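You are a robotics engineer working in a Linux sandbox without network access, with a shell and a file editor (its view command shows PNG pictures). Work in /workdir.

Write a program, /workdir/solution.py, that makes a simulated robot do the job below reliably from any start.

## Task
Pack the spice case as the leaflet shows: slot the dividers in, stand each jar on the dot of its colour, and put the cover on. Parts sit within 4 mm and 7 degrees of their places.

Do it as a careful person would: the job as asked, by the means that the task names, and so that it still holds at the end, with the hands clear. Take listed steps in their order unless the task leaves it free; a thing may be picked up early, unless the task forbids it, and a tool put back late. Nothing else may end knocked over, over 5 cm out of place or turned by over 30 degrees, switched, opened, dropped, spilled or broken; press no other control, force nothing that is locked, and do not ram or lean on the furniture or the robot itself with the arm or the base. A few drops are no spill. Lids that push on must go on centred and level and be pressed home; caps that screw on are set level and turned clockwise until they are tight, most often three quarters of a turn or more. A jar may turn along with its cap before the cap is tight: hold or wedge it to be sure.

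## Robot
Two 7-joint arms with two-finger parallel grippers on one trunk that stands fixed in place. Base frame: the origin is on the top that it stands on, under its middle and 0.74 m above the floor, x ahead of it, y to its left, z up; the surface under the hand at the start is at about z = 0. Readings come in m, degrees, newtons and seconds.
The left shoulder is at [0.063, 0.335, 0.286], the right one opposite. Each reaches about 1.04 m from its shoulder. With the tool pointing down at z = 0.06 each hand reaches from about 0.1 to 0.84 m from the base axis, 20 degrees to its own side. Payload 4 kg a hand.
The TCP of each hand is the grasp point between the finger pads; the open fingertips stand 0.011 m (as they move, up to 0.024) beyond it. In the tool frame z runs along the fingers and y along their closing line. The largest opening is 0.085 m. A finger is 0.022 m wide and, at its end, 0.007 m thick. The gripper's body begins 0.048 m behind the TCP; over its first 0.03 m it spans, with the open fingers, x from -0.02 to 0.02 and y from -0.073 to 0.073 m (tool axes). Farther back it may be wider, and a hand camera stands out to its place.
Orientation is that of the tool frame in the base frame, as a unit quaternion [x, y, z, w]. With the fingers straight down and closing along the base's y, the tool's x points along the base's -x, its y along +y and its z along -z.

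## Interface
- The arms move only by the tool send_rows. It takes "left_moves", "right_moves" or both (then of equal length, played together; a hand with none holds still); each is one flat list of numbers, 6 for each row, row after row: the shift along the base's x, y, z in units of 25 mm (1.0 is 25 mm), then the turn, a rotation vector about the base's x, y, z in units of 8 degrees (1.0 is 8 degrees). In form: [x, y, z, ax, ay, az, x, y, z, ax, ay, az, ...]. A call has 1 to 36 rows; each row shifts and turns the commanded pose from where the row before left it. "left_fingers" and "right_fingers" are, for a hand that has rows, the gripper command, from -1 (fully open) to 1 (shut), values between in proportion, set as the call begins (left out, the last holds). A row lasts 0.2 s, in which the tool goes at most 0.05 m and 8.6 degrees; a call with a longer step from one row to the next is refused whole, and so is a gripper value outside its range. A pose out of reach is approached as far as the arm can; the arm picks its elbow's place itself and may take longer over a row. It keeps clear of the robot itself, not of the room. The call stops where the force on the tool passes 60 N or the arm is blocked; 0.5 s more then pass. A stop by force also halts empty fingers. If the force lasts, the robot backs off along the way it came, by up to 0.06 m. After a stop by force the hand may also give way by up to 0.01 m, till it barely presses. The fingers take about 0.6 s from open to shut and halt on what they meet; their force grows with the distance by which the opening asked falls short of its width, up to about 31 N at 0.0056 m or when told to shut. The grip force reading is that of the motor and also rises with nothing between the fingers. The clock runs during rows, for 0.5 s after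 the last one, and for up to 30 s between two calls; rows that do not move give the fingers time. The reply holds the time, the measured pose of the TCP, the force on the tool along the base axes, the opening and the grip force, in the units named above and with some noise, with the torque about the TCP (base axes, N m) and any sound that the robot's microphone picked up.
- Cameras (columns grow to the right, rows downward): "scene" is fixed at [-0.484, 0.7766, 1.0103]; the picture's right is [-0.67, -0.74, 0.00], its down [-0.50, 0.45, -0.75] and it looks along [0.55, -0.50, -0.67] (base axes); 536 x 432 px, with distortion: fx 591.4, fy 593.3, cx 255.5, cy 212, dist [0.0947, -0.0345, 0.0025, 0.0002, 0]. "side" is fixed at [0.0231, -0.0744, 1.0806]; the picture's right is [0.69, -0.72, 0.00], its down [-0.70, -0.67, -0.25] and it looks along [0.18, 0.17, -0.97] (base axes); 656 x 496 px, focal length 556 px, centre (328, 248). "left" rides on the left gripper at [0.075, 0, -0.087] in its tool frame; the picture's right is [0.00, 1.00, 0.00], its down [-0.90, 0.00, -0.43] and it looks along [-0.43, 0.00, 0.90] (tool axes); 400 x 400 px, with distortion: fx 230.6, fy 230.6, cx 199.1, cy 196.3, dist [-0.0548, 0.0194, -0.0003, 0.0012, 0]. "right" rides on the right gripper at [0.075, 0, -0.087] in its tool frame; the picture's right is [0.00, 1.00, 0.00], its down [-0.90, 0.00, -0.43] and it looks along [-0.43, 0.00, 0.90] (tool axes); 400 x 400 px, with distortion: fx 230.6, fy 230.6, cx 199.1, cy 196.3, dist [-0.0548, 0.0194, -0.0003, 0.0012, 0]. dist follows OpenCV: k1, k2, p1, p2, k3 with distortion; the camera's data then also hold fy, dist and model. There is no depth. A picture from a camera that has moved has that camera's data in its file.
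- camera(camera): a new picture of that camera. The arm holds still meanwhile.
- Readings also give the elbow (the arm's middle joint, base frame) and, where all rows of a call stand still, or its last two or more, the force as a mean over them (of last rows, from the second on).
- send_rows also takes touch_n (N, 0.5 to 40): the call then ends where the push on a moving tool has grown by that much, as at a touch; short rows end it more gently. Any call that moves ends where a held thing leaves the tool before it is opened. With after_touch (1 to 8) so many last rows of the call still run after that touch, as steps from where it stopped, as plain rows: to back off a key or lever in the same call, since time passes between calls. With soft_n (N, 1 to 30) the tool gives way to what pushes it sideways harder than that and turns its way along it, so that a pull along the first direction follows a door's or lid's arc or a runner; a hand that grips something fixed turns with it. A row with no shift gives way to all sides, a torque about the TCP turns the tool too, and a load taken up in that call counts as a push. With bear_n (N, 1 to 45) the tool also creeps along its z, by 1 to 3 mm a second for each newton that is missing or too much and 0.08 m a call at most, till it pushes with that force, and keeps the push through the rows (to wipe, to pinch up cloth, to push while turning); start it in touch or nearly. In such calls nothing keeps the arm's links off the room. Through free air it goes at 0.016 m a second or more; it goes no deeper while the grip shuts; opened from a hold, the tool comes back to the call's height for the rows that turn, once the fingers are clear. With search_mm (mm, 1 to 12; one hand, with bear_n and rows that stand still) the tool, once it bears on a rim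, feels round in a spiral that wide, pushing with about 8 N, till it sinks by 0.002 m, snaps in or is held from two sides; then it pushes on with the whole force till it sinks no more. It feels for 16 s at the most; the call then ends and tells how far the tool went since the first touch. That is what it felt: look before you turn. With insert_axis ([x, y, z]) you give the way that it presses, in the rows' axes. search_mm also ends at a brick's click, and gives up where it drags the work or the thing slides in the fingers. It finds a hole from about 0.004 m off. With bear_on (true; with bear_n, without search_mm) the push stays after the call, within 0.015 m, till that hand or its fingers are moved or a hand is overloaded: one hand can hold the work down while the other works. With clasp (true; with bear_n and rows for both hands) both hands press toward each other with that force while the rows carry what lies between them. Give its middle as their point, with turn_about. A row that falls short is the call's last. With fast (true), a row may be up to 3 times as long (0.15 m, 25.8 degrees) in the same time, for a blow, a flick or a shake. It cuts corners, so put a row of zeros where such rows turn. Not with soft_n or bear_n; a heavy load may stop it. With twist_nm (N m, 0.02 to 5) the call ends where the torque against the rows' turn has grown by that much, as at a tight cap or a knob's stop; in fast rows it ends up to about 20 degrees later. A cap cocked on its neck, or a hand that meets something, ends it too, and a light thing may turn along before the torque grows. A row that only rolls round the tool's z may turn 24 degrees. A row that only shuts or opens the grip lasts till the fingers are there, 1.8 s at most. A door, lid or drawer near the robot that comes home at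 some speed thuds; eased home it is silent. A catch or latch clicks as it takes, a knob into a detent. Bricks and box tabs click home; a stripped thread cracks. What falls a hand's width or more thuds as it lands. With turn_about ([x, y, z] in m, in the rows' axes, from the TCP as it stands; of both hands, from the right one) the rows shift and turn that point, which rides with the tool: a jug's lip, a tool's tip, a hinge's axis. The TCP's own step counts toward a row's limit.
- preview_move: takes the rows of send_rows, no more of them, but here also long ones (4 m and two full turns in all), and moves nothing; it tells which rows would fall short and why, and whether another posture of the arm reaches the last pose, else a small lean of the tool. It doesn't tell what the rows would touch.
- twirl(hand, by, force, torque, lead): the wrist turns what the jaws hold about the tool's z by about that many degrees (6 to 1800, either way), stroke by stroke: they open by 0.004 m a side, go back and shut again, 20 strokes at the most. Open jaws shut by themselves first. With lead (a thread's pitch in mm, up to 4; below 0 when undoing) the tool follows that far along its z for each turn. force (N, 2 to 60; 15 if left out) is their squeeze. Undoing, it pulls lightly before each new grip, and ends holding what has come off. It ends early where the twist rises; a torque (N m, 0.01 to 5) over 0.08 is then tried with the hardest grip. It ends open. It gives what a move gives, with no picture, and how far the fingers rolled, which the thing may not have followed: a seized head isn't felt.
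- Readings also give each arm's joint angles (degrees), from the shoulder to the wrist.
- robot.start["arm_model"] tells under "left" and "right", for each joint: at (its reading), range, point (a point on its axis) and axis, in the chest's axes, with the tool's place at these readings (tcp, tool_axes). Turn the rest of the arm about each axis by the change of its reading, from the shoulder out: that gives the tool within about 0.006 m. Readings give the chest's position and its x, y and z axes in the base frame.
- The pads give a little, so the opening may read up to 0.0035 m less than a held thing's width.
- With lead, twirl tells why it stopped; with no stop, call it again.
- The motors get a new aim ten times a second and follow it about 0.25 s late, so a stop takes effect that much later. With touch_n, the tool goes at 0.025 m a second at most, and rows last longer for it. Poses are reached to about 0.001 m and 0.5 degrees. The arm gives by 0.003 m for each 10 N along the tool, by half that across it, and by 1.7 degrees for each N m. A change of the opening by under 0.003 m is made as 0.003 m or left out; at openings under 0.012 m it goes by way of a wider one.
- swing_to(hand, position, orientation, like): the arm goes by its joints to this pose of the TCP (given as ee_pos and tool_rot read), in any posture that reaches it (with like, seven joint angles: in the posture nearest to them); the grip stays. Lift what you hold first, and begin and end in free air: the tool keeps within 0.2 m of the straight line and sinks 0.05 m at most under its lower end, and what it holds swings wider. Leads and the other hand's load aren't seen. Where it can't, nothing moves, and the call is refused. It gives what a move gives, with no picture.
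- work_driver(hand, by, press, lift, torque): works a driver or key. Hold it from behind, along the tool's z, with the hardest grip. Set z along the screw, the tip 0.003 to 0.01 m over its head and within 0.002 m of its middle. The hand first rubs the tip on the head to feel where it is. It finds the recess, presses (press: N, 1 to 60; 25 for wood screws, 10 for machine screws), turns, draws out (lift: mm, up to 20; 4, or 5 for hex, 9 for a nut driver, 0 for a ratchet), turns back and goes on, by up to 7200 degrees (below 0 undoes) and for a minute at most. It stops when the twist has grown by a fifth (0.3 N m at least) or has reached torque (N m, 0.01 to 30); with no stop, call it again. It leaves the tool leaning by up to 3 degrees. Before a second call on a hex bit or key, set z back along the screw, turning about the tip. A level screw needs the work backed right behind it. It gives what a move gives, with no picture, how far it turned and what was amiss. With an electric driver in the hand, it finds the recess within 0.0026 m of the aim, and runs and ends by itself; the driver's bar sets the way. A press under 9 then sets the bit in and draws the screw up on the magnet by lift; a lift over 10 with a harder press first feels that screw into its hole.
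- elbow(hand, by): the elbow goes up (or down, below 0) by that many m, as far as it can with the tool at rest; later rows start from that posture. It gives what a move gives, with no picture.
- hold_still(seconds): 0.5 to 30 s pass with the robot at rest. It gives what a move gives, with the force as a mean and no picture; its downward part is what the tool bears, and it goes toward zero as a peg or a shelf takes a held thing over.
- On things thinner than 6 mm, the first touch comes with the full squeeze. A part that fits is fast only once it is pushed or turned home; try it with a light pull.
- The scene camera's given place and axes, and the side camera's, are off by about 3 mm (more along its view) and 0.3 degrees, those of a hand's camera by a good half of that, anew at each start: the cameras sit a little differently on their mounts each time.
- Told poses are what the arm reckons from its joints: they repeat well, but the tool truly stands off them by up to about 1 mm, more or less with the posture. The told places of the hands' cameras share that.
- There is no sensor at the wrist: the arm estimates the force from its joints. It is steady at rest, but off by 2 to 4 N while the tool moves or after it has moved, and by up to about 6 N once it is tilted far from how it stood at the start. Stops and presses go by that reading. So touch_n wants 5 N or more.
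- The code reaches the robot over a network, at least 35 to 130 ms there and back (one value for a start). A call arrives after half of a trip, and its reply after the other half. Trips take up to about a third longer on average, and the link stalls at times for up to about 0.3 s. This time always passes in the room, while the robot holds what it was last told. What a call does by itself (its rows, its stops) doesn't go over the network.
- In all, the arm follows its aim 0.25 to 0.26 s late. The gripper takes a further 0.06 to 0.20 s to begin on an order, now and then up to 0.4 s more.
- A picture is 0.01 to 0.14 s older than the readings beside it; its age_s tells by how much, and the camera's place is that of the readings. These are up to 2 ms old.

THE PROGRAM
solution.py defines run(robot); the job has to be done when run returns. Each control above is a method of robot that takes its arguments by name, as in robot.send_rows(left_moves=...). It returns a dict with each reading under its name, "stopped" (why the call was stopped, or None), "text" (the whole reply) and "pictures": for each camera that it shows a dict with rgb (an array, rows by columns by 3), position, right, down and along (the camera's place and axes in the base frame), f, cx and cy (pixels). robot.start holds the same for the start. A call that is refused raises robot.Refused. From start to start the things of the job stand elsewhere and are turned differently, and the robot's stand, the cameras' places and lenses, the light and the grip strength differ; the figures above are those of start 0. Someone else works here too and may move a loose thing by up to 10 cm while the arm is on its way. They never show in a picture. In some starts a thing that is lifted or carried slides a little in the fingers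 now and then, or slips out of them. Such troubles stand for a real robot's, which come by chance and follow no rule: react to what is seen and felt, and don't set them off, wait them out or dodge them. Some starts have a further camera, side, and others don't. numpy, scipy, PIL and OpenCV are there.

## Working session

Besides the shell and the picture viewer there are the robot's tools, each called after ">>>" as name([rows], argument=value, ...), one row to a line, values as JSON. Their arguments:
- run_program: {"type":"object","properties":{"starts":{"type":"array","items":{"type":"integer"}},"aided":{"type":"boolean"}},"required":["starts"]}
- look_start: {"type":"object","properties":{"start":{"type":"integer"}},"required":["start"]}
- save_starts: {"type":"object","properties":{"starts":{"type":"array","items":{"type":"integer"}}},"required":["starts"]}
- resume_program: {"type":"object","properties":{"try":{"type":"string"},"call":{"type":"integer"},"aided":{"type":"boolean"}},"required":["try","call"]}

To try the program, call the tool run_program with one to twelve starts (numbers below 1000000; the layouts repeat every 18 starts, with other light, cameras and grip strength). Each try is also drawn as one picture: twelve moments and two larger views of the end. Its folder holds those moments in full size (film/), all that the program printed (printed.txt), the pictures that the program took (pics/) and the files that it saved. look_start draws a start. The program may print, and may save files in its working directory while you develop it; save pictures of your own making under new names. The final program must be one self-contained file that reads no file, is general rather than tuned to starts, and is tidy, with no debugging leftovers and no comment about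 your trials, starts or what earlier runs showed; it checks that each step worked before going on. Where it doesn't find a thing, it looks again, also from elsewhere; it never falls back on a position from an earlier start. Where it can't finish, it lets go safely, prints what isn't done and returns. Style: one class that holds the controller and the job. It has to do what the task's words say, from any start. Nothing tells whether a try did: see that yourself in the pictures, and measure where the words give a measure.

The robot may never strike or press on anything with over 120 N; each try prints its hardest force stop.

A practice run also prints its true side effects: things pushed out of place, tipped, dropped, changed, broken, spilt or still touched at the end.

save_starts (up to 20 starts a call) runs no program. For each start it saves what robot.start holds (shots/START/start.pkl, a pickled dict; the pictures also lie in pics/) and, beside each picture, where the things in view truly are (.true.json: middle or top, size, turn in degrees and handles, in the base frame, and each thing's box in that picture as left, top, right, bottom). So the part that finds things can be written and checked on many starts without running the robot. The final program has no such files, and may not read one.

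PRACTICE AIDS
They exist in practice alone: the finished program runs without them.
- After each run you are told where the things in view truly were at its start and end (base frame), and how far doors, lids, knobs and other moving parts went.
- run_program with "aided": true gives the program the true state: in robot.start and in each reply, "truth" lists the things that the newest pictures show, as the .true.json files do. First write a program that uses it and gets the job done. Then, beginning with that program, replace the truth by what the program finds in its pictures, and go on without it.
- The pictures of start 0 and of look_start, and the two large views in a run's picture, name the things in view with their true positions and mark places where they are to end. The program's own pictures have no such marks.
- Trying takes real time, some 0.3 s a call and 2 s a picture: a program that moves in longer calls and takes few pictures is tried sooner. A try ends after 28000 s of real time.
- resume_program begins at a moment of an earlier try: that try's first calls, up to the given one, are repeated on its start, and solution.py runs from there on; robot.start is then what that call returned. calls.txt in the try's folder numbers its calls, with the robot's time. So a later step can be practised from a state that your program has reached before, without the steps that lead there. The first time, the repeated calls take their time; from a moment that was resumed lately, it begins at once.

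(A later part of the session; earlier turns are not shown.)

```bash
cd /workdir; cat dev/aided.py
```

```text
import itertools, pickle, time
import cv2
import numpy as np
from scipy.spatial.transform import Rotation

HANDS = ("left", "right")
UP = np.array([0.0, 0.0, 1.0])
WRIST = 0.309
CELL = 0.057
FLOOR = 0.004
COL={'mint':(1,.5),'paprika':(0,.5),'turmeric':(-1,.5),'sumac':(1,-.5),'pepper':(0,-.5),'salt':(-1,-.5)}

def shift(x=0.0, y=0.0, z=0.0):
    out = np.eye(4); out[:3, 3] = x, y, z
    return out
def turn(x=0.0, y=0.0, z=0.0):
    out = np.eye(4); out[:3, :3] = cv2.Rodrigues(np.radians([x, y, z]))[0]
    return out
def apply(pose, points):
    return points @ np.swapaxes(pose[..., :3, :3], -1, -2) + pose[..., None, :3, 3]
def rotvec(pose):
    return Rotation.from_matrix(pose[..., :3, :3]).as_rotvec(degrees=True)
def wrap(a): return (a + 180) % 360 - 180
inv = np.linalg.inv
norm = np.linalg.norm
DOWN = turn(y=180)
def tip(opening): return 0.024 - 0.013 * (opening / 0.085) ** 2.4

class Packer:
    def __init__(self, robot):
        self.robot = robot
        self.state = robot.start
        self.things = {}
        self.held = {h: None for h in HANDS}
        self.opening = {h: 0.085 for h in HANDS}
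        self.shoulder = {}; self.sense = {}
        for h in HANDS:
            m = robot.start["arm_model"][h]
            self.shoulder[h] = np.array(robot.start["chest position"]) + m["point"][1]
            self.sense[h] = -np.sign(np.dot(m["axis"][6], m["tool_axes"][2]))
        self.shots = []
        self.truth = robot.start.get('truth')

    def tool(self, hand):
        out = shift(*self.state[hand + "_ee_pos"])
        out[:3, :3] = Rotation.from_quat(self.state[hand + "_tool_rot"]).as_matrix()
        return out

    def strain(self, hand, poses):
        axis = poses[..., :3, 2]
        span = poses[..., :3, 3] - WRIST * axis - self.shoulder[hand]
        d = norm(span, axis=-1)
        line = span / d[..., None]
        up = UP - line * line[..., 2:]
        up /= norm(up, axis=-1, keepdims=True)
        c = np.clip((d ** 2 + 0.3143 ** 2 - 0.4208 ** 2) / (2 * d * 0.3143), -1, 1)[..., None]
        forearm = c * line - np.sqrt(1 - c ** 2) * up
        bend = np.degrees(np.arccos(np.clip((forearm * axis).sum(-1), -1, 1)))
        cost = (np.maximum(0.275 - d, 0) / 0.025) ** 2 + (np.maximum(d - 0.66, 0) / 0.05) ** 2 + (np.maximum(bend - 95, 0) / 15) ** 2
        cost = cost + (np.maximum(np.abs(self.split(hand, poses)[2]) - 130, 0) / 35) ** 2
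        return np.where((d > 0.249) & (d < 0.72) & (bend < 116), cost, np.inf)

    def split(self, hand, poses):
        axis, x = poses[..., :3, 2], poses[..., :3, 0]
        lean = np.cross(-UP, axis)
        lean = lean / np.maximum(norm(lean, axis=-1, keepdims=True), 1e-9) * np.degrees(np.arccos(np.clip(-axis[..., 2:], -1, 1)))
        level = x - (axis - UP) * x[..., 2:] / (axis[..., 2:] - 1)
        span = poses[..., :3, 3] - WRIST * axis - self.shoulder[hand]
        bearing = np.degrees(np.arctan2(span[..., 1], span[..., 0]))
        return lean, bearing, wrap(np.degrees(np.arctan2(level[..., 1], level[..., 0])) - bearing)

    def roll_now(self, hand):
        q = self.state[hand + "_joint angles"]
        guess = self.sense[hand] * (q[6] + 0.6 * q[4])
        return guess + wrap(self.split(hand, self.tool(hand))[2] - guess)

    def sweep(self, hand, a, b, roll):
        (la, ba, ra), (lb, bb, rb) = self.split(hand, a), self.split(hand, b)
        ra = roll + wrap(ra - roll)
        spin = rb + bb - ra - ba
        if abs(wrap(spin)) < 20: spin = wrap(spin)
        n = int(np.ceil(max(norm(b[:3, 3] - a[:3, 3]) / 0.035, np.hypot(spin, norm(lb - la)) / 7.5, 1)))
        out = []
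        for t in np.arange(1, n + 1) / n:
            p = shift(*(a[:3, 3] + t * (b[:3, 3] - a[:3, 3]))) @ turn(*(la + t * (lb - la))) @ turn(z=ra + ba + t * spin + 180) @ DOWN
            span = p[:3, 3] - WRIST * p[:3, 2] - self.shoulder[hand]
            need = np.sqrt(max(0.255 ** 2 - span[2] ** 2, 0.15 ** 2)) - norm(span[:2])
            if need > 0 and t < 1: p[:2, 3] += need * span[:2] / norm(span[:2])
            out.append(p)
        return out, ra + ba + spin - bb

    def hand_balls(self, opening):
        end, half = tip(opening), opening / 2
        balls = [(0, 0, -z, 0.042) for z in (0.125, 0.16, 0.2, 0.24, 0.28, 0.32)]
        balls += [(0.083, 0, -0.1, 0.022), (0.055, 0, -0.115, 0.014), (-0.04, 0, -0.097, 0.025), (0, 0, -0.07, 0.024)]
        for s in (-1, 1):
            balls += [(x, s * (half + 0.0035), end - z, 0.004) for x in (-0.007, 0.007) for z in (0.004, 0.012)]
            balls += [(x, s * (half + 0.007), end - 0.024, 0.007) for x in (-0.004, 0.004)]
            balls += [(x, s * (half + 0.016), end - 0.047, 0.013) for x in (-0.006, 0.006)]
            balls += [(0, s * (0.036 + 0.22 * opening), end - 0.07, 0.02), (0, s * 0.05, -0.075, 0.02), (0.06, s * 0.025, -0.157, 0.025)]
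        return np.array(balls)

    def solids(self, name):
        if name == "case":
            return [(shift(s * 0.0858, 0, 0.025), (0.0018, 0.059, 0.025)) for s in (-1, 1)] + [(shift(0, s * 0.0573, 0.025), (0.0875, 0.0018, 0.025)) for s in (-1, 1)]
        if name == "cover":
            return [(shift(z=0.025), (0.092, 0.0635, 0.025)), (shift(z=0.0625), (0.035, 0.003, 0.0125))]
        if name == "basket":
            return [(shift(z=0.05), (0.15, 0.11, 0.055))]
        if name == "leaflet":
            return [(turn(y=28.4) @ shift(z=0.15), (0.003, 0.21, 0.152)), (shift(0.11, 0, 0.05), (0.08, 0.17, 0.05))]
        if "divider" in name:
            return [(shift(z=0.022), (0.083 if "long" in name else 0.0545, 0.0015, 0.022))]
        return [(shift(z=0.022), (0.025, 0.022)), (shift(z=0.05), (0.018, 0.02))]

    def clearance(self, poses, balls, skip=()):
        points = apply(np.asarray(poses), balls[:, :3])
        gap = points[..., 2].copy()
        solids = [(shift(z=0.03), (0.052, 0.03)), (shift(-0.03, 0, 0.09), (0.095, 0.028, 0.018)), (shift(-0.014, 0, 0.1) @ turn(y=-12.5) @ shift(z=0.4), (0.025, 0.4))]
        solids += [(shift(*self.shoulder[h][:2], 0.16), (0.052, 0.17)) for h in HANDS]
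        solids += [(pose @ place, size) for name, pose in self.things.items() if name not in skip and pose is not None for place, size in self.solids(name)]
        for pose, size in solids:
            local = np.abs((points - pose[:3, 3]) @ pose[:3, :3])
            if len(size) == 2:
                local = np.stack([np.hypot(local[..., 0], local[..., 1]), local[..., 2]], -1)
            over = local - size
            gap = np.minimum(gap, norm(np.maximum(over, 0), axis=-1) + np.minimum(over.max(-1), 0))
        return (gap - balls[:, 3]).min(-1)

    def rows(self, start, poses):
        chain = np.array([start] + list(poses))
        moves = np.diff(chain[:, :3, 3], axis=0) / 0.025
        turns = rotvec(chain[1:] @ inv(chain[:-1])) / 8
        return np.hstack([moves, turns])

    def in_reach(self, hand, poses):
        poses = list(poses)
        keep = np.unique(np.round(np.linspace(0, len(poses) - 1, min(36, len(poses)))).astype(int))
        try:
            reply = self.robot.preview_move(**{hand + "_moves": self.rows(self.tool(hand), [poses[i] for i in keep]).ravel().tolist()})
        except self.robot.Refused as e:
            print('   preview refused', e); return False
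        if "fall short" in reply["text"]: print('   ', reply['text'][:200])
        return "fall short" not in reply["text"]

    def follow(self, hand, poses, step=0.04, **options):
        rows = []
        for row in self.rows(self.tool(hand), poses):
            n = int(np.ceil(max(norm(row[:3]) * 0.025 / step, norm(row[3:]) * 8 / 8.4, 1e-6)))
            rows += [row / n] * n
        for i in range(0, len(rows), 36):
            self.state = self.robot.send_rows(**{hand + "_moves": np.ravel(rows[i:i + 36]).tolist()}, **options)
            if self.state["stopped"]:
                print('   STOP', self.state['stopped'], self.state[hand+'_force'])
                return False
        return True

    def err(self, hand, goal):
        t = self.tool(hand)
        return np.round((t[:3, 3] - goal[:3, 3]) * 1000, 1), np.round(rotvec(t @ inv(goal)), 2)

    def route(self, hand, a, b, roll):
        high = max(a[2, 3], b[2, 3], 0.17)
        path = []
        for p, q in zip((a, shift(z=high - a[2, 3]) @ a, shift(z=high - b[2, 3]) @ b), (shift(z=high - a[2, 3]) @ a, shift(z=high - b[2, 3]) @ b, b)):
            if not np.allclose(p, q, atol=1e-4):
                leg, roll = self.sweep(hand, p, q, roll); path += leg
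        return path or [b], roll

    def travel(self, hand, goal):
        path, _ = self.route(hand, self.tool(hand), goal, self.roll_now(hand))
        ok = self.follow(hand, path)
        e = self.err(hand, goal)
        if norm(e[0]) > 3: print('   travel short', hand, e, self.state[hand + '_joint angles'])
        return ok

    def fingers(self, hand, opening):
        self.opening[hand] = opening
        self.state = self.robot.send_rows(**{hand + "_moves": [0.0] * 6, hand + "_fingers": float(np.clip(1 - opening / 0.0425, -1, 1))})
        return self.state[hand + "_grip_width"]

    def look(self, hand, name):
        r = self.robot.camera(camera=hand)
        pic = dict(r['pictures'][hand]); pic.update(name=name, hand=hand, truth=r.get('truth'), tool=self.tool(hand), state={k: v for k, v in self.state.items() if k not in ('pictures', 'truth', 'arm_model')}, held=dict(self.held))
        self.shots.append(pic); self.truth = r.get('truth')
        return pic

    def home(self, hand):
        s = 1 if hand == "left" else -1
        return shift(0.36, s * 0.42, 0.3) @ turn(z=180 + s * 60) @ DOWN

    def view_pose(self, target, dist, heading, slope):
        rot = turn(z=heading) @ turn(y=-(slope - 12)) @ DOWN
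        ray = (turn(z=heading) @ turn(y=-slope))[:3, :3] @ -UP
        return shift(*(np.array(target) - dist * ray)) @ rot @ shift(-0.075, 0, 0.087)

    # ---------------- aided
    def read_truth(self, only=None):
        cross = 0
        for t in self.truth or []:
            n = t['name']; c = np.array(t['centre'])
            if n == 'spice case': k, h = 'case', 0.025
            elif n == 'spice case cover': k, h = 'cover', 0.0375
            elif n == 'long divider': k, h = n, 0.022
            elif n == 'cross divider':
                ks = [k for k in ('cross divider 1', 'cross divider 2') if k in self.things]
                k = 'cross divider %d' % (len(ks) + 1) if len(ks) < 2 else min(ks, key=lambda k: norm(self.things[k][:2, 3] - c[:2])); h = 0.022
            elif n == 'spice case leaflet':
                self.things['leaflet'] = shift(c[0] - 0.0965, c[1], 0); continue
            elif n == 'divider board':
                self.things['basket'] = shift(0.345, c[1] + 0.265, 0); continue
            elif n.endswith(' jar'): k, h = n[:-4], 0.035
            else: continue
            T = shift(*c) @ turn(z=t['yaw']) @ shift(z=-h)
            if k in self.things and norm(T[:3,3]-self.things[k][:3,3])>0.006: print('   MOVED', k, np.round(self.things[k][:3,3],3), np.round(T[:3,3],3), t['yaw'], t['tilt'], 'clock', self.state['clock'])
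            self.things[k] = T; self.tilt[k] = t['tilt']

    def in_hand(self, hand, name, tag):
        key = 'cross divider' if 'cross' in name else name
        ts = [t for t in self.truth if key in t['name']]
        if not ts: print('   not seen', name); return
        T = self.tool(hand)
        t = min(ts, key=lambda t: norm(np.array(t['centre']) - T[:3, 3]))
        print('   in hand', tag, np.round((inv(T) @ np.r_[t['centre'], 1])[:3] * 1000, 1), 'tilt', t['tilt'], 'yaw', t['yaw'], 'w', self.state[hand + '_grip_width'], 't', self.state['clock'])

    def grasps(self, name):
        if name == "cover":
            return [shift(z=0.056 + tip(0.006)) @ turn(z=z) @ DOWN for z in (0, 180)], 0.03
        out = []
        if "divider" in name:
            for x in ((0,) if "long" in name else (-0.022, 0.022)):
                for z, lean in itertools.product((0, 180), range(-36, 37, 6)):
                    a = np.radians(lean)
                    out.append(shift(x, 0, 0.022 + 0.011 * abs(np.sin(a))) @ turn(z=z) @ turn(y=lean) @ DOWN @ shift(z=-tip(0.003)))
            return out, 0.024
        for z, lean in itertools.product(range(0, 360, 15), (0, -12, 12, -20, 20, -28, 28, -36, 36)):
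            a = np.radians(abs(lean))
            back = (0.0625 - 0.0525 - 0.011 * np.sin(a)) / np.cos(a)
            out.append(shift(z=0.0625) @ turn(z=z) @ turn(y=lean) @ DOWN @ shift(z=back - tip(0.036)))
        return out, 0.056

    def goals(self, name):
        case = self.things['case']
        if name == 'cover': return [case @ shift(z=0.026) @ turn(z=z) for z in (0, 180)]
        if name == 'long divider': return [case @ shift(z=FLOOR) @ turn(z=z) for z in (0, 180)]
        if 'cross' in name: return [case @ shift((-1) ** int(name[-1]) * CELL / 2, 0, FLOOR) @ turn(z=z) for z in (90, -90)]
        return [case @ shift(COL[name][0] * CELL, COL[name][1] * CELL, FLOOR) @ turn(z=z) for z in range(0, 360, 15)]

    def plans(self, name):
        grasps, opening = self.grasps(name)
        grasps = np.array(grasps); goals = np.array(self.goals(name))
        picks = self.things[name] @ grasps
        puts = goals[None] @ grasps[:, None]
        balls = self.hand_balls(opening)
        gap = np.minimum(self.clearance(picks, balls, [name]), self.clearance(picks @ shift(z=-0.04), balls, [name]))
        gap2 = self.clearance(puts, self.hand_balls(0.044 if name in COL else 0.014), [name])
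        room = lambda g, w: np.where(g > 0.001, (np.maximum(w - g, 0) / w) ** 2 * 3, np.inf)
        lean = lambda p: (np.degrees(np.arccos(np.clip(-p[..., 2, 2], -1, 1))) / 25) ** 2
        out = []
        for hand in HANDS:
            a = np.maximum(self.strain(hand, picks), self.strain(hand, picks @ shift(z=-0.1))) + room(gap, 0.02) + lean(picks)
            b = np.maximum(self.strain(hand, puts), self.strain(hand, shift(z=0.1) @ puts)) + room(gap2, 0.008)
            spin = np.abs(self.split(hand, puts)[2] - self.split(hand, picks)[2][:, None]) / 360
            cost = a[:, None] + b + spin + np.abs(self.split(hand, picks)[2][:, None] - self.roll_now(hand)) / 720 + norm(picks[0, :2, 3] - self.shoulder[hand][:2]) * 2
            for i in range(len(grasps)):
                j = np.argmin(cost[i])
                if np.isfinite(cost[i, j]): out.append((cost[i, j], hand, grasps[i], j, opening, gap[i], gap2[i, j]))
        return sorted(out, key=lambda o: o[0])

    def pack(self, name):
        for attempt in range(3):
            for cost, hand, grasp, j, opening, g1, g2 in self.plans(name)[:8]:
                other = HANDS[hand == 'left']
                if norm(self.tool(other)[:3, 3] - self.home(other)[:3, 3]) > 0.02: self.travel(other, self.home(other))
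                pick = self.things[name] @ grasp; put = self.goals(name)[j] @ grasp
                p1, roll = self.route(hand, self.tool(hand), pick @ shift(z=-0.1), self.roll_now(hand))
                p2, roll = self.route(hand, pick, put, roll)
                if self.in_reach(hand, p1 + [pick] + p2): break
            else:
                print('NO PLAN', name); return
            print(name, hand, 'cost %.2f gaps %.3f %.3f' % (cost, g1, g2), 'lean', np.round(self.split(hand, pick)[0]), 'roll', np.round(self.split(hand, pick)[2]), np.round(self.split(hand, put)[2]), 't', self.state['clock'])
            before = self.things[name]
            if self.opening[hand] != 0.085: self.fingers(hand, 0.085)
            self.travel(hand, pick @ shift(z=-0.1))
            self.look(hand, 'pre ' + name); self.read_truth()
            if norm(before[:3, 3] - self.things[name][:3, 3]) < 0.006: break
        self.fingers(hand, opening)
        self.follow(hand, [pick @ shift(z=-0.03)])
        self.follow(hand, [pick], step=0.005, touch_n=10)
        print('   pick err', self.err(hand, pick), self.state[hand + '_joint angles'])
        self.truth = self.state.get('truth'); self.read_truth()
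        w = self.fingers(hand, 0)
        grasp = inv(self.things[name]) @ self.tool(hand)
        self.held[hand] = (name, inv(grasp))
        self.look(hand, 'grip ' + name); self.in_hand(hand, name, 'grip')
        self.follow(hand, [shift(z=0.04) @ self.tool(hand)], step=0.01)
        put = self.goals(name)[j] @ grasp
        rise = 0.055 if name == 'cover' else 0.06 if 'divider' in name else 0.08
        if not self.travel(hand, shift(z=rise) @ put):
            self.robot.hold_still(seconds=2)
            self.look(hand, 'lost ' + name); self.read_truth(); self.held[hand] = None; self.fingers(hand, 0.085); self.robot.camera(camera='scene'); return
        self.look(hand, 'hover ' + name); self.in_hand(hand, name, 'hover')
        keep = self.things[name]; self.things[name] = shift(z=rise) @ self.goals(name)[j]; self.read_truth()
        if norm((self.goals(name)[j] @ grasp - put)[:3, 3]) > 0.005:
            self.travel(hand, shift(z=rise) @ self.goals(name)[j] @ grasp); self.look(hand, 'hover ' + name)
        put = self.goals(name)[j] @ grasp
        if 'divider' in name or name == 'cover':
            yaw = np.degrees(np.arctan2(put[1, 1], put[0, 1])); s = 1 if other == 'left' else -1
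            vs = [(self.strain(other, self.view_pose(self.things['case'][:3, 3] + [0, 0, 0.06], 0.25, yaw + b + o, sl)) + (o / 40) ** 2 + ((sl - 55) / 20) ** 2 + (wrap(yaw + b + o + s * 90) / 90) ** 2, yaw + b + o, sl) for b in (0, 180) for o in range(-50, 51, 10) for sl in (35, 45, 55)]
            vs = [self.view_pose(self.things['case'][:3, 3] + [0, 0, 0.06], 0.25, h, sl) for c, h, sl in sorted(vs)]
            v = ([v for v in vs if self.clearance(v, self.hand_balls(0.085)) > 0.03] + vs)[0]
            print('   observer', self.strain(other, v), self.clearance(v, self.hand_balls(0.085)))
            if self.clearance(v, self.hand_balls(0.085)) > 0.02 and self.in_reach(other, self.route(other, self.tool(other), v, self.roll_now(other))[0]):
                self.travel(other, v); self.look(other, 'observe ' + name); self.in_hand(hand, name, 'observed')
        near = shift(z=0.028 if name == 'cover' else 0.05) @ put
        self.follow(hand, [near], step=0.01)
        self.follow(hand, [near])
        print('   near err', self.err(hand, near), self.state[hand + '_joint angles'])
        self.truth = self.state.get('truth'); self.in_hand(hand, name, 'near'); print('   case now', [(t['centre'], t['yaw']) for t in self.truth if t['name'] == 'spice case'])
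        self.follow(hand, [shift(z=-0.001) @ put], step=0.003, touch_n=7)
        print('   put err', self.err(hand, put), self.state[hand + '_force'])
        self.truth = self.state.get('truth'); self.in_hand(hand, name, 'put')
        self.fingers(hand, 0.044 if name in COL else 0.014); self.held[hand] = None
        self.follow(hand, [self.tool(hand) @ shift(z=-0.04), self.tool(hand) @ shift(z=-0.1)], step=0.02)
        self.fingers(hand, 0.085)
        self.things[name] = self.goals(name)[j]
        self.look(hand, 'after ' + name); self.read_truth()
        print('   result', np.round((inv(self.goals(name)[j]) @ self.things[name])[:3, 3] * 1000, 1), self.tilt[name])

    def peek(self, name):
        c = self.things[name][:3, 3] + [0, 0, 0.035]
        vs = [self.view_pose(c, 0.21, h, sl) for h in range(0, 360, 30) for sl in (15, 30)]
        vs = sorted([v for v in vs if self.clearance(v, self.hand_balls(0.085)) > 0.02], key=lambda v: self.strain('right', v))
        self.travel('left', self.home('left'))
        for v in vs[:3:2]:
            if np.isfinite(self.strain('right', v)):
                self.travel('right', v); self.look('right', 'peek ' + name)

    def survey(self):
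        for hand in HANDS:
            home = self.home(hand)
            self.follow(hand, [shift(0.36, np.clip(abs(self.tool(hand)[1,3]),0.25,0.5)*np.sign(home[1,3]), 0.33) @ shift(*-self.tool(hand)[:3, 3]) @ self.tool(hand)])
        for hand in HANDS:
            home = self.home(hand)
            self.state = self.robot.swing_to(hand=hand, position=home[:3, 3].tolist(), orientation=Rotation.from_matrix(home[:3, :3]).as_quat().tolist(), like=[-15, 5, 0, 100, 0, 75, -45])
            print(hand, self.state[hand + '_joint angles'], self.state['clock'])
        views = {'right': [((0.42, -0.42, 0), 0.48, 90, 12), ((0.2, -0.42, 0), 0.45, 150, 25), ((0.2, -0.1, 0), 0.45, 150, 22), ((0.42, -0.1, 0), 0.45, 90, 15)],
                 'left': [((0.27, 0.3, 0), 0.42, 200, 30), ((0.42, 0.3, 0), 0.45, -90, 12), ((0.35, 0.03, 0), 0.42, -90, 18)]}
        for hand in HANDS:
            for v in views[hand]:
                self.travel(hand, self.view_pose(*v)); self.look(hand, 'survey'); self.read_truth()
            c = self.things['case'][:3, 3]
            for heading in ((-60, -150, -240) if hand == 'left' else (60, 150, 240)):
                self.travel(hand, self.view_pose(c, 0.24, heading, 12)); self.look(hand, 'calib'); self.read_truth()
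            self.travel(hand, self.home(hand))

    def run(self):
        self.tilt = {}; self.read_truth()
        t = time.time()
        try:
            self.survey()
            print('survey', time.time() - t, self.state['clock'])
            for name in ['long divider', 'cross divider 1', 'cross divider 2'] + list(COL) + ['cover']:
                if self.tilt[name] > 8: self.peek(name); print('skip', name); continue
                self.pack(name)
        finally:
            pickle.dump(self.shots, open('shots.pkl', 'wb'))
            print('real', time.time() - t, 'pics', len(self.shots))

def run(robot):
    Packer(robot).run()
```

```bash
cd /workdir; cat truth.txt | cut -c1-200 | head -150
```

```text
== 0 ['scene', 'right', 'left', 'side'] [0.5271, 0.4029, 0.3031] [0.4564, -0.0534, 0.2672] [0.0, -0.0, 0.2857] [0.06, 0.33, -0.1283] [0.06, -0.33, -0.1283] [-0.484   0.7766  1.0103]
    clothes basket [0.345, 0.642, 0.045] [0.22, 0.29, 0.09] -90.0 0
    cross divider [0.237, 0.44, 0.031] [0.109, 0.003, 0.044] -90.0 0
    cross divider [0.238, 0.304, 0.031] [0.109, 0.003, 0.044] -90.0 0
    divider board [0.342, 0.373, 0.013] [0.27, 0.28, 0.025] -90.0 0
    jar board [0.345, -0.22, 0.005] [0.27, 0.28, 0.009] -90.0 0
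    long divider [0.307, 0.373, 0.031] [0.166, 0.003, 0.044] -90.0 0
    mint jar [0.111, -0.008, 0.035] [0.05, 0.05, 0.07] -18.0 0
    paprika jar [0.399, -0.159, 0.044] [0.05, 0.05, 0.07] 17.0 0
    pepper jar [0.24, -0.15, 0.044] [0.05, 0.05, 0.07] 3.0 0
    salt jar [0.45, -0.242, 0.044] [0.05, 0.05, 0.07] -73.0 0
    spice case [0.323, 0.063, 0.025] [0.175, 0.118, 0.05] 121.0 0
    spice case cover [0.472, 0.391, 0.047] [0.184, 0.127, 0.075] 0.0 0
    spice case leaflet [0.605, 0.07, 0.133] [0.42, 0.193, 0.265] -90.0 0
    sumac jar [0.32, -0.121, 0.044] [0.05, 0.05, 0.07] -180.0 0
    teal t-shirt [0.363, 0.654, 0.04] None None None
    turmeric jar [0.184, -0.273, 0.04] [0.05, 0.05, 0.07] 110.0 14
== 1 ['scene', 'right', 'left', 'side'] [0.5434, 0.0179, 0.3017] [0.2758, -0.7537, 0.2644] [-0.0001, 0.0001, 0.2857] [0.06, 0.33, -0.1283] [0.06, -0.33, -0.1283] [-0.7096 -1.1288  1.3506]
    cross divider [0.235, 0.158, 0.031] [0.109, 0.003, 0.044] -91.0 0
    cross divider [0.238, 0.294, 0.031] [0.109, 0.003, 0.044] -91.0 0
    divider board [0.341, 0.224, 0.013] [0.27, 0.28, 0.025] -91.0 0
    long divider [0.306, 0.225, 0.031] [0.166, 0.003, 0.044] -91.0 0
    mint jar [0.374, -0.571, 0.035] [0.05, 0.05, 0.07] 136.0 0
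    paprika jar [0.27, -0.314, 0.044] [0.05, 0.05, 0.07] 51.0 0
    pepper jar [0.345, -0.467, 0.044] [0.05, 0.05, 0.07] -12.0 0
    salt jar [0.161, -0.518, 0.035] [0.05, 0.05, 0.07] -169.0 0
    spice case [0.347, -0.073, 0.025] [0.175, 0.118, 0.05] -119.0 0
    spice case cover [0.454, 0.233, 0.047] [0.184, 0.127, 0.075] -175.0 0
    spice case leaflet [0.605, -0.08, 0.133] [0.42, 0.193, 0.265] -90.0 0
    sumac jar [0.154, -0.448, 0.025] [0.05, 0.05, 0.07] 96.0 90
    turmeric jar [0.139, -0.151, 0.035] [0.05, 0.05, 0.07] 105.0 0
== 2 ['scene', 'right', 'left', 'side'] [0.4534, 0.0749, 0.3542] [0.4153, -0.3507, 0.334] [-0.0, 0.0001, 0.2859] [0.06, 0.33, -0.1283] [0.06, -0.33, -0.1283] [0.9123 0.0448 0.8593]
    cross divider [0.218, 0.213, 0.031] [0.109, 0.003, 0.044] -91.0 0
    cross divider [0.221, 0.349, 0.031] [0.109, 0.003, 0.044] -91.0 0
    divider board [0.324, 0.279, 0.013] [0.27, 0.28, 0.025] -91.0 0
    jar board [0.343, -0.321, 0.005] [0.27, 0.28, 0.009] -87.0 0
    long divider [0.289, 0.28, 0.031] [0.166, 0.003, 0.044] -91.0 0
    mint jar [0.175, -0.21, 0.04] [0.05, 0.05, 0.07] -104.0 15
    paprika jar [0.357, -0.217, 0.044] [0.05, 0.05, 0.07] -63.0 0
    pepper jar [0.21, -0.376, 0.044] [0.05, 0.05, 0.07] -168.0 0
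    salt jar [0.433, -0.434, 0.044] [0.05, 0.05, 0.07] -38.0 0
    spice case [0.354, -0.023, 0.025] [0.175, 0.118, 0.05] -32.0 0
    spice case cover [0.411, 0.293, 0.047] [0.184, 0.127, 0.075] 11.0 0
    spice case leaflet [0.605, -0.03, 0.133] [0.42, 0.193, 0.265] -90.0 0
    sumac jar [0.455, -0.197, 0.044] [0.05, 0.05, 0.07] 81.0 0
    turmeric jar [0.269, -0.448, 0.044] [0.05, 0.05, 0.07] -103.0 0
== 3 ['scene', 'right', 'left', 'side'] [0.4541, 0.0724, 0.3556] [0.3593, -0.2859, 0.345] [-0.0003, 0.0001, 0.2858] [0.06, 0.33, -0.1283] [0.06, -0.33, -0.1283] [-0.5648 -1.3346  1.1201]
    cross divider [0.24, 0.142, 0.031] [0.109, 0.003, 0.044] -90.0 0
    cross divider [0.24, 0.278, 0.031] [0.109, 0.003, 0.044] -90.0 0
    divider board [0.345, 0.21, 0.013] [0.27, 0.28, 0.025] -90.0 0
    jar board [0.341, -0.376, 0.005] [0.27, 0.28, 0.009] -88.0 0
    long divider [0.31, 0.21, 0.031] [0.166, 0.003, 0.044] -90.0 0
    mint jar [0.061, -0.15, 0.035] [0.05, 0.05, 0.07] -23.0 0
    paprika jar [0.269, -0.259, 0.044] [0.05, 0.05, 0.07] -86.0 0
    pepper jar [0.34, -0.285, 0.044] [0.05, 0.05, 0.07] 111.0 0
    salt jar [0.471, -0.452, 0.044] [0.05, 0.05, 0.07] -101.0 0
    spice case [0.335, -0.084, 0.025] [0.175, 0.118, 0.05] 166.0 0
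    spice case cover [0.462, 0.28, 0.047] [0.184, 0.127, 0.075] 14.0 0
    spice case leaflet [0.605, -0.08, 0.133] [0.42, 0.193, 0.265] -90.0 0
    sumac jar [0.218, -0.382, 0.044] [0.05, 0.05, 0.07] -143.0 0
    turmeric jar [0.291, -0.533, 0.04] [0.05, 0.05, 0.07] -35.0 15
== 4 ['scene', 'right', 'left', 'side'] [0.5399, 0.0602, 0.3021] [0.5267, -0.5426, 0.2654] [0.0001, -0.0002, 0.2857] [0.06, 0.33, -0.1283] [0.06, -0.33, -0.1283] [ 0.8646 -0.4537  0.9288]
    cross divider [0.235, 0.282, 0.031] [0.109, 0.003, 0.044] -87.0 0
    cross divider [0.241, 0.146, 0.031] [0.109, 0.003, 0.044] -87.0 0
    divider board [0.343, 0.219, 0.013] [0.27, 0.28, 0.025] -87.0 0
    jar board [0.332, -0.389, 0.005] [0.27, 0.28, 0.009] -97.0 0
    long divider [0.308, 0.217, 0.031] [0.166, 0.003, 0.044] -87.0 0
    mint jar [0.438, -0.564, 0.039] [0.05, 0.05, 0.07] -135.0 12
    paprika jar [0.196, -0.401, 0.044] [0.05, 0.05, 0.07] -11.0 0
    pepper jar [0.342, -0.304, 0.044] [0.05, 0.05, 0.07] 176.0 0
    salt jar [0.118, -0.176, 0.035] [0.05, 0.05, 0.07] 131.0 0
    spice case [0.36, -0.1, 0.025] [0.175, 0.118, 0.05] -95.0 0
    spice case cover [0.487, 0.263, 0.046] [0.184, 0.127, 0.075] 4.0 5
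    spice case leaflet [0.605, -0.08, 0.133] [0.42, 0.193, 0.265] -90.0 0
    sumac jar [0.583, -0.376, 0.035] [0.05, 0.05, 0.07] 48.0 0
    turmeric jar [0.298, -0.483, 0.044] [0.05, 0.05, 0.07] 24.0 0
== 5 ['scene', 'right', 'left', 'side'] [0.4962, 0.3925, 0.3143] [0.3757, -0.0131, 0.3461] [-0.0001, 0.0, 0.2858] [0.06, 0.33, -0.1283] [0.06, -0.33, -0.1283] [ 0.8145 -0.052   0.9858]
    clothes basket [0.345, 0.692, 0.045] [0.22, 0.29, 0.09] -90.0 0
    cross divider [0.241, 0.348, 0.031] [0.109, 0.003, 0.044] -90.0 0
    cross divider [0.242, 0.484, 0.031] [0.109, 0.003, 0.044] -90.0 0
    divider board [0.347, 0.415, 0.013] [0.27, 0.28, 0.025] -90.0 0
    jar board [0.341, -0.196, 0.005] [0.27, 0.28, 0.009] -90.0 0
    long divider [0.312, 0.415, 0.031] [0.166, 0.003, 0.044] -90.0 0
    mint jar [0.268, -0.136, 0.044] [0.05, 0.05, 0.07] -157.0 0
    paprika jar [0.43, -0.379, 0.035] [0.05, 0.05, 0.07] -137.0 0
    pepper jar [0.062, -0.182, 0.035] [0.05, 0.05, 0.07] -9.0 0
    salt jar [0.405, -0.132, 0.044] [0.05, 0.05, 0.07] -133.0 0
    spice case [0.356, 0.125, 0.025] [0.175, 0.118, 0.05] -43.0 0
    spice case cover [0.415, 0.414, 0.047] [0.184, 0.127, 0.075] -90.0 0
    spice case leaflet [0.605, 0.12, 0.133] [0.42, 0.193, 0.265] -90.0 0
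    sumac jar [0.513, -0.208, 0.035] [0.05, 0.05, 0.07] 117.0 0
    teal t-shirt [0.364, 0.704, 0.04] None None None
    turmeric jar [0.337, -0.271, 0.044] [0.05, 0.05, 0.07] 104.0 0
== 6 ['scene', 'right', 'left', 'side'] [0.4985, 0.2181, 0.296] [0.4392, -0.1347, 0.2635] [0.0, 0.0001, 0.2856] [0.06, 0.33, -0.1283] [0.06, -0.33, -0.1283] [ 0.837  -0.5935  0.6692]
    cross divider [0.24, 0.37, 0.031] [0.109, 0.003, 0.044] -88.0 0
    cross divider [0.245, 0.234, 0.031] [0.109, 0.003, 0.044] -88.0 0
    divider board [0.347, 0.306, 0.013] [0.27, 0.28, 0.025] -88.0 0
    jar board [0.33, -0.254, 0.005] [0.27, 0.28, 0.009] -86.0 0
    long divider [0.312, 0.305, 0.031] [0.166, 0.003, 0.044] -88.0 0
    mint jar [0.274, -0.066, 0.025] [0.05, 0.05, 0.07] 10.0 90
    paprika jar [0.386, -0.09, 0.039] [0.05, 0.05, 0.07] -153.0 13
    pepper jar [0.497, -0.292, 0.039] [0.05, 0.05, 0.07] -47.0 13
    salt jar [0.437, -0.22, 0.044] [0.05, 0.05, 0.07] -80.0 0
    spice case [0.378, 0.054, 0.025] [0.175, 0.118, 0.05] -153.0 0
    spice case cover [0.496, 0.359, 0.046] [0.184, 0.127, 0.075] 154.0 4
    spice case leaflet [0.605, 0.02, 0.133] [0.42, 0.193, 0.265] -90.0 0
    sumac jar [0.199, -0.059, 0.035] [0.05, 0.05, 0.07] -17.0 0
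    turmeric jar [0.324, -0.408, 0.04] [0.05, 0.05, 0.07] -75.0 17
== 7 ['scene', 'right', 'left', 'side'] [0.4193, 0.1873, 0.3127] [0.4254, -0.1757, 0.325] [-0.0001, 0.0, 0.2858] [0.06, 0.33, -0.1283] [0.06, -0.33, -0.1283] [-0.462  -0.9272  0.9136]
    cross divider [0.23, 0.254, 0.031] [0.109, 0.003, 0.044] -95.0 0
    cross divider [0.242, 0.389, 0.031] [0.109, 0.003, 0.044] -95.0 0
    divider board [0.34, 0.312, 0.013] [0.27, 0.28, 0.025] -95.0 0
    jar board [0.345, -0.27, 0.005] [0.27, 0.28, 0.009] -90.0 0
    long divider [0.305, 0.315, 0.031] [0.166, 0.003, 0.044] -95.0 0
    mint jar [0.253, -0.226, 0.044] [0.05, 0.05, 0.07] -22.0 0
    paprika jar [0.196, -0.04, 0.035] [0.05, 0.05, 0.07] 170.0 0
    pepper jar [0.188, -0.304, 0.04] [0.05, 0.05, 0.07] 107.0 18
    salt jar [0.557, -0.443, 0.035] [0.05, 0.05, 0.07] 73.0 0
    spice case [0.371, 0.054, 0.025] [0.175, 0.118, 0.05] 86.0 0
    spice case cover [0.453, 0.328, 0.047] [0.184, 0.127, 0.075] 170.0 0
    spice case leaflet [0.605, 0.02, 0.133] [0.42, 0.193, 0.265] -90.0 0
    sumac jar [0.258, -0.475, 0.035] [0.05, 0.05, 0.07] 77.0 0
    turmeric jar [0.417, -0.157, 0.044] [0.05, 0.05, 0.07] 91.0 0
== 8 ['scene', 'right', 'left', 'side'] [0.538, 0.0759, 0.3543] [0.457, -0.2944, 0.2603] [-0.0001, 0.0001, 0.2858] [0.06, 0.33, -0.1283] [0.06, -0.33, -0.1283] [-0.1628 -0.5098  0.9417]
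    cross divider [0.236, 0.158, 0.031] [0.109, 0.003, 0.044] -93.0 0
    cross divider [0.243, 0.293, 0.031] [0.109, 0.003, 0.044] -93.0 0
    divider board [0.344, 0.22, 0.013] [0.27, 0.28, 0.025] -93.0 0
    jar board [0.293, -0.392, 0.005] [0.27, 0.28, 0.009] -83.0 0
    long divider [0.309, 0.222, 0.031] [0.166, 0.003, 0.044] -93.0 0
    mint jar [0.103, -0.182, 0.035] [0.05, 0.05, 0.07] -133.0 0
    paprika jar [0.392, -0.471, 0.044] [0.05, 0.05, 0.07] 99.0 0
    pepper jar [0.337, -0.231, 0.04] [0.05, 0.05, 0.07] 174.0 16
    salt jar [0.242, -0.309, 0.044] [0.05, 0.05, 0.07] 101.0 0
    spice case [0.328, -0.068, 0.025] [0.175, 0.118, 0.05] 127.0 0
    spice case cover [0.46, 0.266, 0.047] [0.184, 0.127, 0.075] 2.0 0
    spice case leaflet [0.605, -0.08, 0.133] [0.42, 0.193, 0.265] -90.0 0
    sumac jar [0.138, -0.482, 0.039] [0.05, 0.05, 0.07] -33.0 13
    turmeric jar [0.234, -0.465, 0.044] [0.05, 0.05, 0.07] 93.0 0
== 9 ['scene', 'right', 'left', 'side'] [0.5435, 0.0077, 0.2994] [0.4784, -0.429, 0.2546] [-0.0, 0.0001, 0.2859] [0.06, 0.33, -0.1283] [0.06, -0.33, -0.1283] [-0.6413 -1.7449  1.5665]
    cross divider [0.24, 0.142, 0.031] [0.109, 0.003, 0.044] -90.0 0
    cross divider [0.24, 0.278, 0.031] [0.109, 0.003, 0.044] -90.0 0
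    divider board [0.345, 0.21, 0.013] [0.27, 0.28, 0.025] -90.0 0
    jar board [0.345, -0.37, 0.005] [0.27, 0.28, 0.009] -90.0 0
    long divider [0.31, 0.21, 0.031] [0.166, 0.003, 0.044] -90.0 0
    mint jar [0.351, -0.27, 0.044] [0.05, 0.05, 0.07] 123.0 0
    paprika jar [0.43, -0.32, 0.044] [0.05, 0.05, 0.07] -24.0 0
    pepper jar [0.039, -0.177, 0.035] [0.05, 0.05, 0.07] 162.0 0
    salt jar [0.48, -0.524, 0.04] [0.05, 0.05, 0.07] -20.0 16
    spice case [0.336, -0.085, 0.025] [0.175, 0.118, 0.05] 27.0 0
    spice case cover [0.428, 0.278, 0.047] [0.184, 0.127, 0.075] -175.0 0
```

View /workdir/start0/pics/000_side.png

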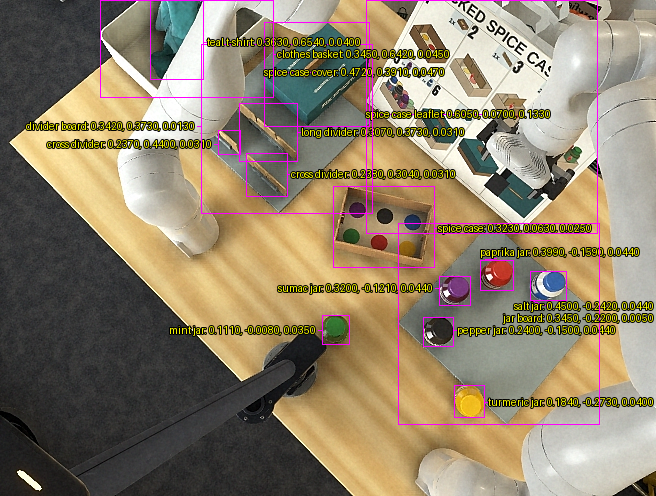

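View /workdir/start0/pics/000_scene.png

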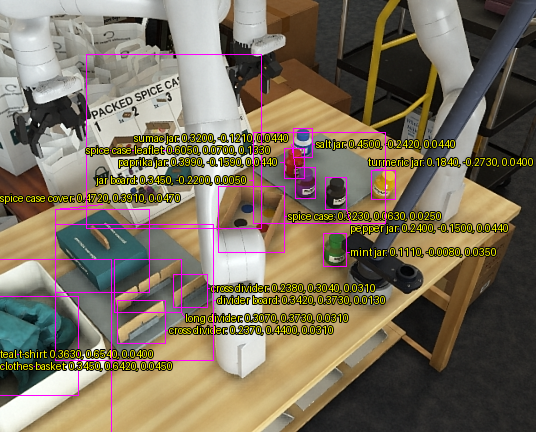

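```bash
cd /workdir; cat truth.txt | cut -c1-130 | tail -n +150 | grep -v leaflet
```

```text
    spice case cover [0.428, 0.278, 0.047] [0.184, 0.127, 0.075] -175.0 0
    sumac jar [0.154, -0.475, 0.025] [0.05, 0.05, 0.07] 84.0 90
    turmeric jar [0.217, -0.576, 0.035] [0.05, 0.05, 0.07] -23.0 0
== 10 ['scene', 'right', 'left', 'side'] [0.4702, 0.2725, 0.3148] [0.4469, -0.109, 0.2593] [0.0002, -0.0, 0.2858] [0.06, 0.33, -0.
    clothes basket [0.345, 0.592, 0.045] [0.22, 0.29, 0.09] -90.0 0
    cross divider [0.233, 0.248, 0.031] [0.109, 0.003, 0.044] -94.0 0
    cross divider [0.243, 0.384, 0.031] [0.109, 0.003, 0.044] -94.0 0
    divider board [0.343, 0.308, 0.013] [0.27, 0.28, 0.025] -94.0 0
    jar board [0.329, -0.26, 0.005] [0.27, 0.28, 0.009] -90.0 0
    long divider [0.308, 0.311, 0.031] [0.166, 0.003, 0.044] -94.0 0
    mint jar [0.444, 0.091, 0.035] [0.05, 0.05, 0.07] -2.0 0
    paprika jar [0.239, -0.453, 0.035] [0.05, 0.05, 0.07] -48.0 0
    pepper jar [0.091, 0.094, 0.035] [0.05, 0.05, 0.07] 156.0 0
    salt jar [0.124, -0.053, 0.035] [0.05, 0.05, 0.07] -47.0 0
    spice case [0.297, -0.005, 0.025] [0.175, 0.118, 0.05] 165.0 0
    spice case cover [0.411, 0.303, 0.047] [0.184, 0.127, 0.075] -94.0 0
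    sumac jar [0.258, -0.195, 0.044] [0.05, 0.05, 0.07] 151.0 0
    teal t-shirt [0.364, 0.604, 0.04] None None None
    turmeric jar [0.375, -0.437, 0.035] [0.05, 0.05, 0.07] -77.0 0
== 11 ['scene', 'right', 'left', 'side'] [0.4649, 0.3547, 0.2659] [0.4448, -0.1158, 0.2986] [0.0002, -0.0001, 0.286] [0.06, 0.33, 
    clothes basket [0.345, 0.692, 0.045] [0.22, 0.29, 0.09] -90.0 0
    cross divider [0.212, 0.472, 0.031] [0.109, 0.003, 0.044] -87.0 0
    cross divider [0.22, 0.336, 0.031] [0.109, 0.003, 0.044] -87.0 0
    divider board [0.321, 0.41, 0.013] [0.27, 0.28, 0.025] -87.0 0
    jar board [0.345, -0.17, 0.005] [0.27, 0.28, 0.009] -90.0 0
    long divider [0.286, 0.408, 0.031] [0.166, 0.003, 0.044] -87.0 0
    mint jar [0.316, -0.39, 0.035] [0.05, 0.05, 0.07] -55.0 0
    paprika jar [0.477, -0.211, 0.044] [0.05, 0.05, 0.07] 8.0 0
    pepper jar [0.369, -0.043, 0.044] [0.05, 0.05, 0.07] -133.0 0
    salt jar [0.255, -0.06, 0.044] [0.05, 0.05, 0.07] 24.0 0
    spice case [0.297, 0.177, 0.025] [0.175, 0.118, 0.05] 7.0 0
    spice case cover [0.477, 0.451, 0.045] [0.184, 0.127, 0.075] 92.0 6
    sumac jar [0.351, 0.04, 0.035] [0.05, 0.05, 0.07] 162.0 0
    teal t-shirt [0.364, 0.704, 0.04] None None None
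    turmeric jar [0.399, -0.297, 0.044] [0.05, 0.05, 0.07] 102.0 0
== 12 ['scene', 'right', 'left', 'side'] [0.471, 0.2721, 0.3154] [0.4206, -0.1865, 0.3301] [0.0001, -0.0, 0.2858] [0.06, 0.33, -0.
    clothes basket [0.345, 0.592, 0.045] [0.22, 0.29, 0.09] -90.0 0
    cross divider [0.246, 0.249, 0.031] [0.109, 0.003, 0.044] -90.0 0
    cross divider [0.246, 0.385, 0.031] [0.109, 0.003, 0.044] -90.0 0
    divider board [0.351, 0.317, 0.013] [0.27, 0.28, 0.025] -90.0 0
    jar board [0.345, -0.27, 0.005] [0.27, 0.28, 0.009] -90.0 0
    long divider [0.316, 0.317, 0.031] [0.166, 0.003, 0.044] -90.0 0
    mint jar [0.401, -0.11, 0.039] [0.05, 0.05, 0.07] -3.0 13
    paprika jar [0.219, -0.482, 0.035] [0.05, 0.05, 0.07] 54.0 0
    pepper jar [0.262, -0.101, 0.035] [0.05, 0.05, 0.07] 91.0 0
    salt jar [0.28, -0.246, 0.044] [0.05, 0.05, 0.07] 22.0 0
    spice case [0.303, 0.034, 0.025] [0.175, 0.118, 0.05] 5.0 0
    spice case cover [0.466, 0.367, 0.047] [0.184, 0.127, 0.075] 0.0 0
    sumac jar [0.087, -0.065, 0.035] [0.05, 0.05, 0.07] -7.0 0
    teal t-shirt [0.364, 0.604, 0.04] None None None
    turmeric jar [0.47, -0.425, 0.04] [0.05, 0.05, 0.07] 176.0 15
== 13 ['scene', 'right', 'left', 'side'] [0.4622, 0.371, 0.3071] [0.4517, -0.0852, 0.3056] [0.0001, -0.0001, 0.2857] [0.06, 0.33, 
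    clothes basket [0.345, 0.642, 0.045] [0.22, 0.29, 0.09] -90.0 0
    cross divider [0.243, 0.308, 0.031] [0.109, 0.003, 0.044] -91.0 0
    cross divider [0.245, 0.444, 0.031] [0.109, 0.003, 0.044] -91.0 0
    divider board [0.349, 0.374, 0.013] [0.27, 0.28, 0.025] -91.0 0
    jar board [0.345, -0.22, 0.005] [0.27, 0.28, 0.009] -90.0 0
    long divider [0.314, 0.375, 0.031] [0.166, 0.003, 0.044] -91.0 0
    mint jar [0.1, -0.021, 0.035] [0.05, 0.05, 0.07] -33.0 0
    paprika jar [0.476, -0.419, 0.035] [0.05, 0.05, 0.07] 167.0 0
    pepper jar [0.636, -0.188, 0.035] [0.05, 0.05, 0.07] 108.0 0
    salt jar [0.453, -0.31, 0.044] [0.05, 0.05, 0.07] -125.0 0
    spice case [0.327, 0.107, 0.025] [0.175, 0.118, 0.05] -166.0 0
    spice case cover [0.417, 0.373, 0.047] [0.184, 0.127, 0.075] -91.0 0
    sumac jar [0.279, -0.319, 0.044] [0.05, 0.05, 0.07] 113.0 0
    teal t-shirt [0.364, 0.654, 0.04] None None None
    turmeric jar [0.325, -0.094, 0.044] [0.05, 0.05, 0.07] -74.0 0
== 14 ['scene', 'right', 'left', 'side'] [0.4556, 0.0627, 0.2487] [0.4487, -0.3069, 0.3294] [0.0, -0.0, 0.2859] [0.06, 0.33, -0.12
    cross divider [0.23, 0.289, 0.031] [0.109, 0.003, 0.044] -89.0 0
    cross divider [0.233, 0.153, 0.031] [0.109, 0.003, 0.044] -89.0 0
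    divider board [0.336, 0.224, 0.013] [0.27, 0.28, 0.025] -89.0 0
    jar board [0.337, -0.407, 0.005] [0.27, 0.28, 0.009] -91.0 0
    long divider [0.301, 0.223, 0.031] [0.166, 0.003, 0.044] -89.0 0
    mint jar [0.246, -0.365, 0.044] [0.05, 0.05, 0.07] 86.0 0
    paprika jar [0.289, -0.533, 0.044] [0.05, 0.05, 0.07] -40.0 0
    pepper jar [0.363, -0.293, 0.044] [0.05, 0.05, 0.07] -144.0 0
    salt jar [0.412, -0.515, 0.044] [0.05, 0.05, 0.07] 67.0 0
    spice case [0.364, -0.051, 0.025] [0.175, 0.118, 0.05] -172.0 0
    spice case cover [0.487, 0.267, 0.046] [0.184, 0.127, 0.075] -16.0 4
    sumac jar [0.205, -0.534, 0.044] [0.05, 0.05, 0.07] 173.0 0
    turmeric jar [0.272, -0.191, 0.035] [0.05, 0.05, 0.07] -174.0 0
== 15 ['scene', 'right', 'left', 'side'] [0.453, 0.0812, 0.2802] [0.476, -0.2627, 0.3037] [-0.0, 0.0001, 0.2858] [0.06, 0.33, -0.1
    cross divider [0.242, 0.182, 0.031] [0.109, 0.003, 0.044] -91.0 0
    cross divider [0.243, 0.318, 0.031] [0.109, 0.003, 0.044] -91.0 0
    divider board [0.347, 0.249, 0.013] [0.27, 0.28, 0.025] -91.0 0
    jar board [0.333, -0.326, 0.005] [0.27, 0.28, 0.009] -91.0 0
    long divider [0.312, 0.25, 0.031] [0.166, 0.003, 0.044] -91.0 0
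    mint jar [0.492, -0.379, 0.04] [0.05, 0.05, 0.07] -143.0 15
    paprika jar [0.194, -0.422, 0.044] [0.05, 0.05, 0.07] -153.0 0
    pepper jar [0.209, -0.204, 0.044] [0.05, 0.05, 0.07] -63.0 0
    salt jar [0.423, -0.458, 0.044] [0.05, 0.05, 0.07] 12.0 0
    spice case [0.309, -0.037, 0.025] [0.175, 0.118, 0.05] 90.0 0
    spice case cover [0.469, 0.292, 0.047] [0.184, 0.127, 0.075] -164.0 0
    sumac jar [0.214, -0.291, 0.044] [0.05, 0.05, 0.07] 90.0 0
    turmeric jar [0.333, -0.408, 0.044] [0.05, 0.05, 0.07] 147.0 0
== 16 ['scene', 'right', 'left', 'side'] [0.3763, -0.0131, 0.278] [0.4645, -0.4484, 0.3246] [-0.0001, -0.0001, 0.2856] [0.06, 0.33
    cross divider [0.226, 0.322, 0.031] [0.109, 0.003, 0.044] -85.0 0
    cross divider [0.237, 0.187, 0.031] [0.109, 0.003, 0.044] -85.0 0
    divider board [0.336, 0.263, 0.013] [0.27, 0.28, 0.025] -85.0 0
    jar board [0.337, -0.364, 0.005] [0.27, 0.28, 0.009] -90.0 0
    long divider [0.301, 0.26, 0.031] [0.166, 0.003, 0.044] -85.0 0
    mint jar [0.142, -0.396, 0.025] [0.05, 0.05, 0.07] 88.0 90
    paprika jar [0.09, 0.025, 0.035] [0.05, 0.05, 0.07] -14.0 0
    pepper jar [0.443, -0.366, 0.044] [0.05, 0.05, 0.07] -174.0 0
    salt jar [0.459, -0.277, 0.044] [0.05, 0.05, 0.07] -91.0 0
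    spice case [0.341, -0.085, 0.025] [0.175, 0.118, 0.05] -86.0 0
    spice case cover [0.454, 0.305, 0.047] [0.184, 0.127, 0.075] -77.0 0
    sumac jar [0.015, -0.095, 0.035] [0.05, 0.05, 0.07] 153.0 0
    turmeric jar [0.206, -0.483, 0.044] [0.05, 0.05, 0.07] -23.0 0
== 17 ['scene', 'right', 'left', 'side'] [0.4227, 0.1786, 0.3164] [0.5348, -0.2415, 0.2638] [-0.0002, 0.0001, 0.2856] [0.06, 0.33,
    cross divider [0.235, 0.378, 0.031] [0.109, 0.003, 0.044] -88.0 0
    cross divider [0.239, 0.242, 0.031] [0.109, 0.003, 0.044] -88.0 0
    divider board [0.342, 0.313, 0.013] [0.27, 0.28, 0.025] -88.0 0
    jar board [0.308, -0.29, 0.005] [0.27, 0.28, 0.009] -91.0 0
    long divider [0.307, 0.312, 0.031] [0.166, 0.003, 0.044] -88.0 0
    mint jar [0.153, -0.334, 0.041] [0.05, 0.05, 0.07] 122.0 23
    paprika jar [0.405, -0.28, 0.044] [0.05, 0.05, 0.07] 30.0 0
    pepper jar [0.286, -0.182, 0.044] [0.05, 0.05, 0.07] 74.0 0
    salt jar [0.345, -0.419, 0.044] [0.05, 0.05, 0.07] 35.0 0
    spice case [0.306, -0.009, 0.025] [0.175, 0.118, 0.05] -95.0 0
    spice case cover [0.408, 0.342, 0.047] [0.184, 0.127, 0.075] -89.0 0
    sumac jar [0.357, -0.158, 0.044] [0.05, 0.05, 0.07] -84.0 0
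    turmeric jar [0.187, -0.135, 0.04] [0.05, 0.05, 0.07] -87.0 17
```

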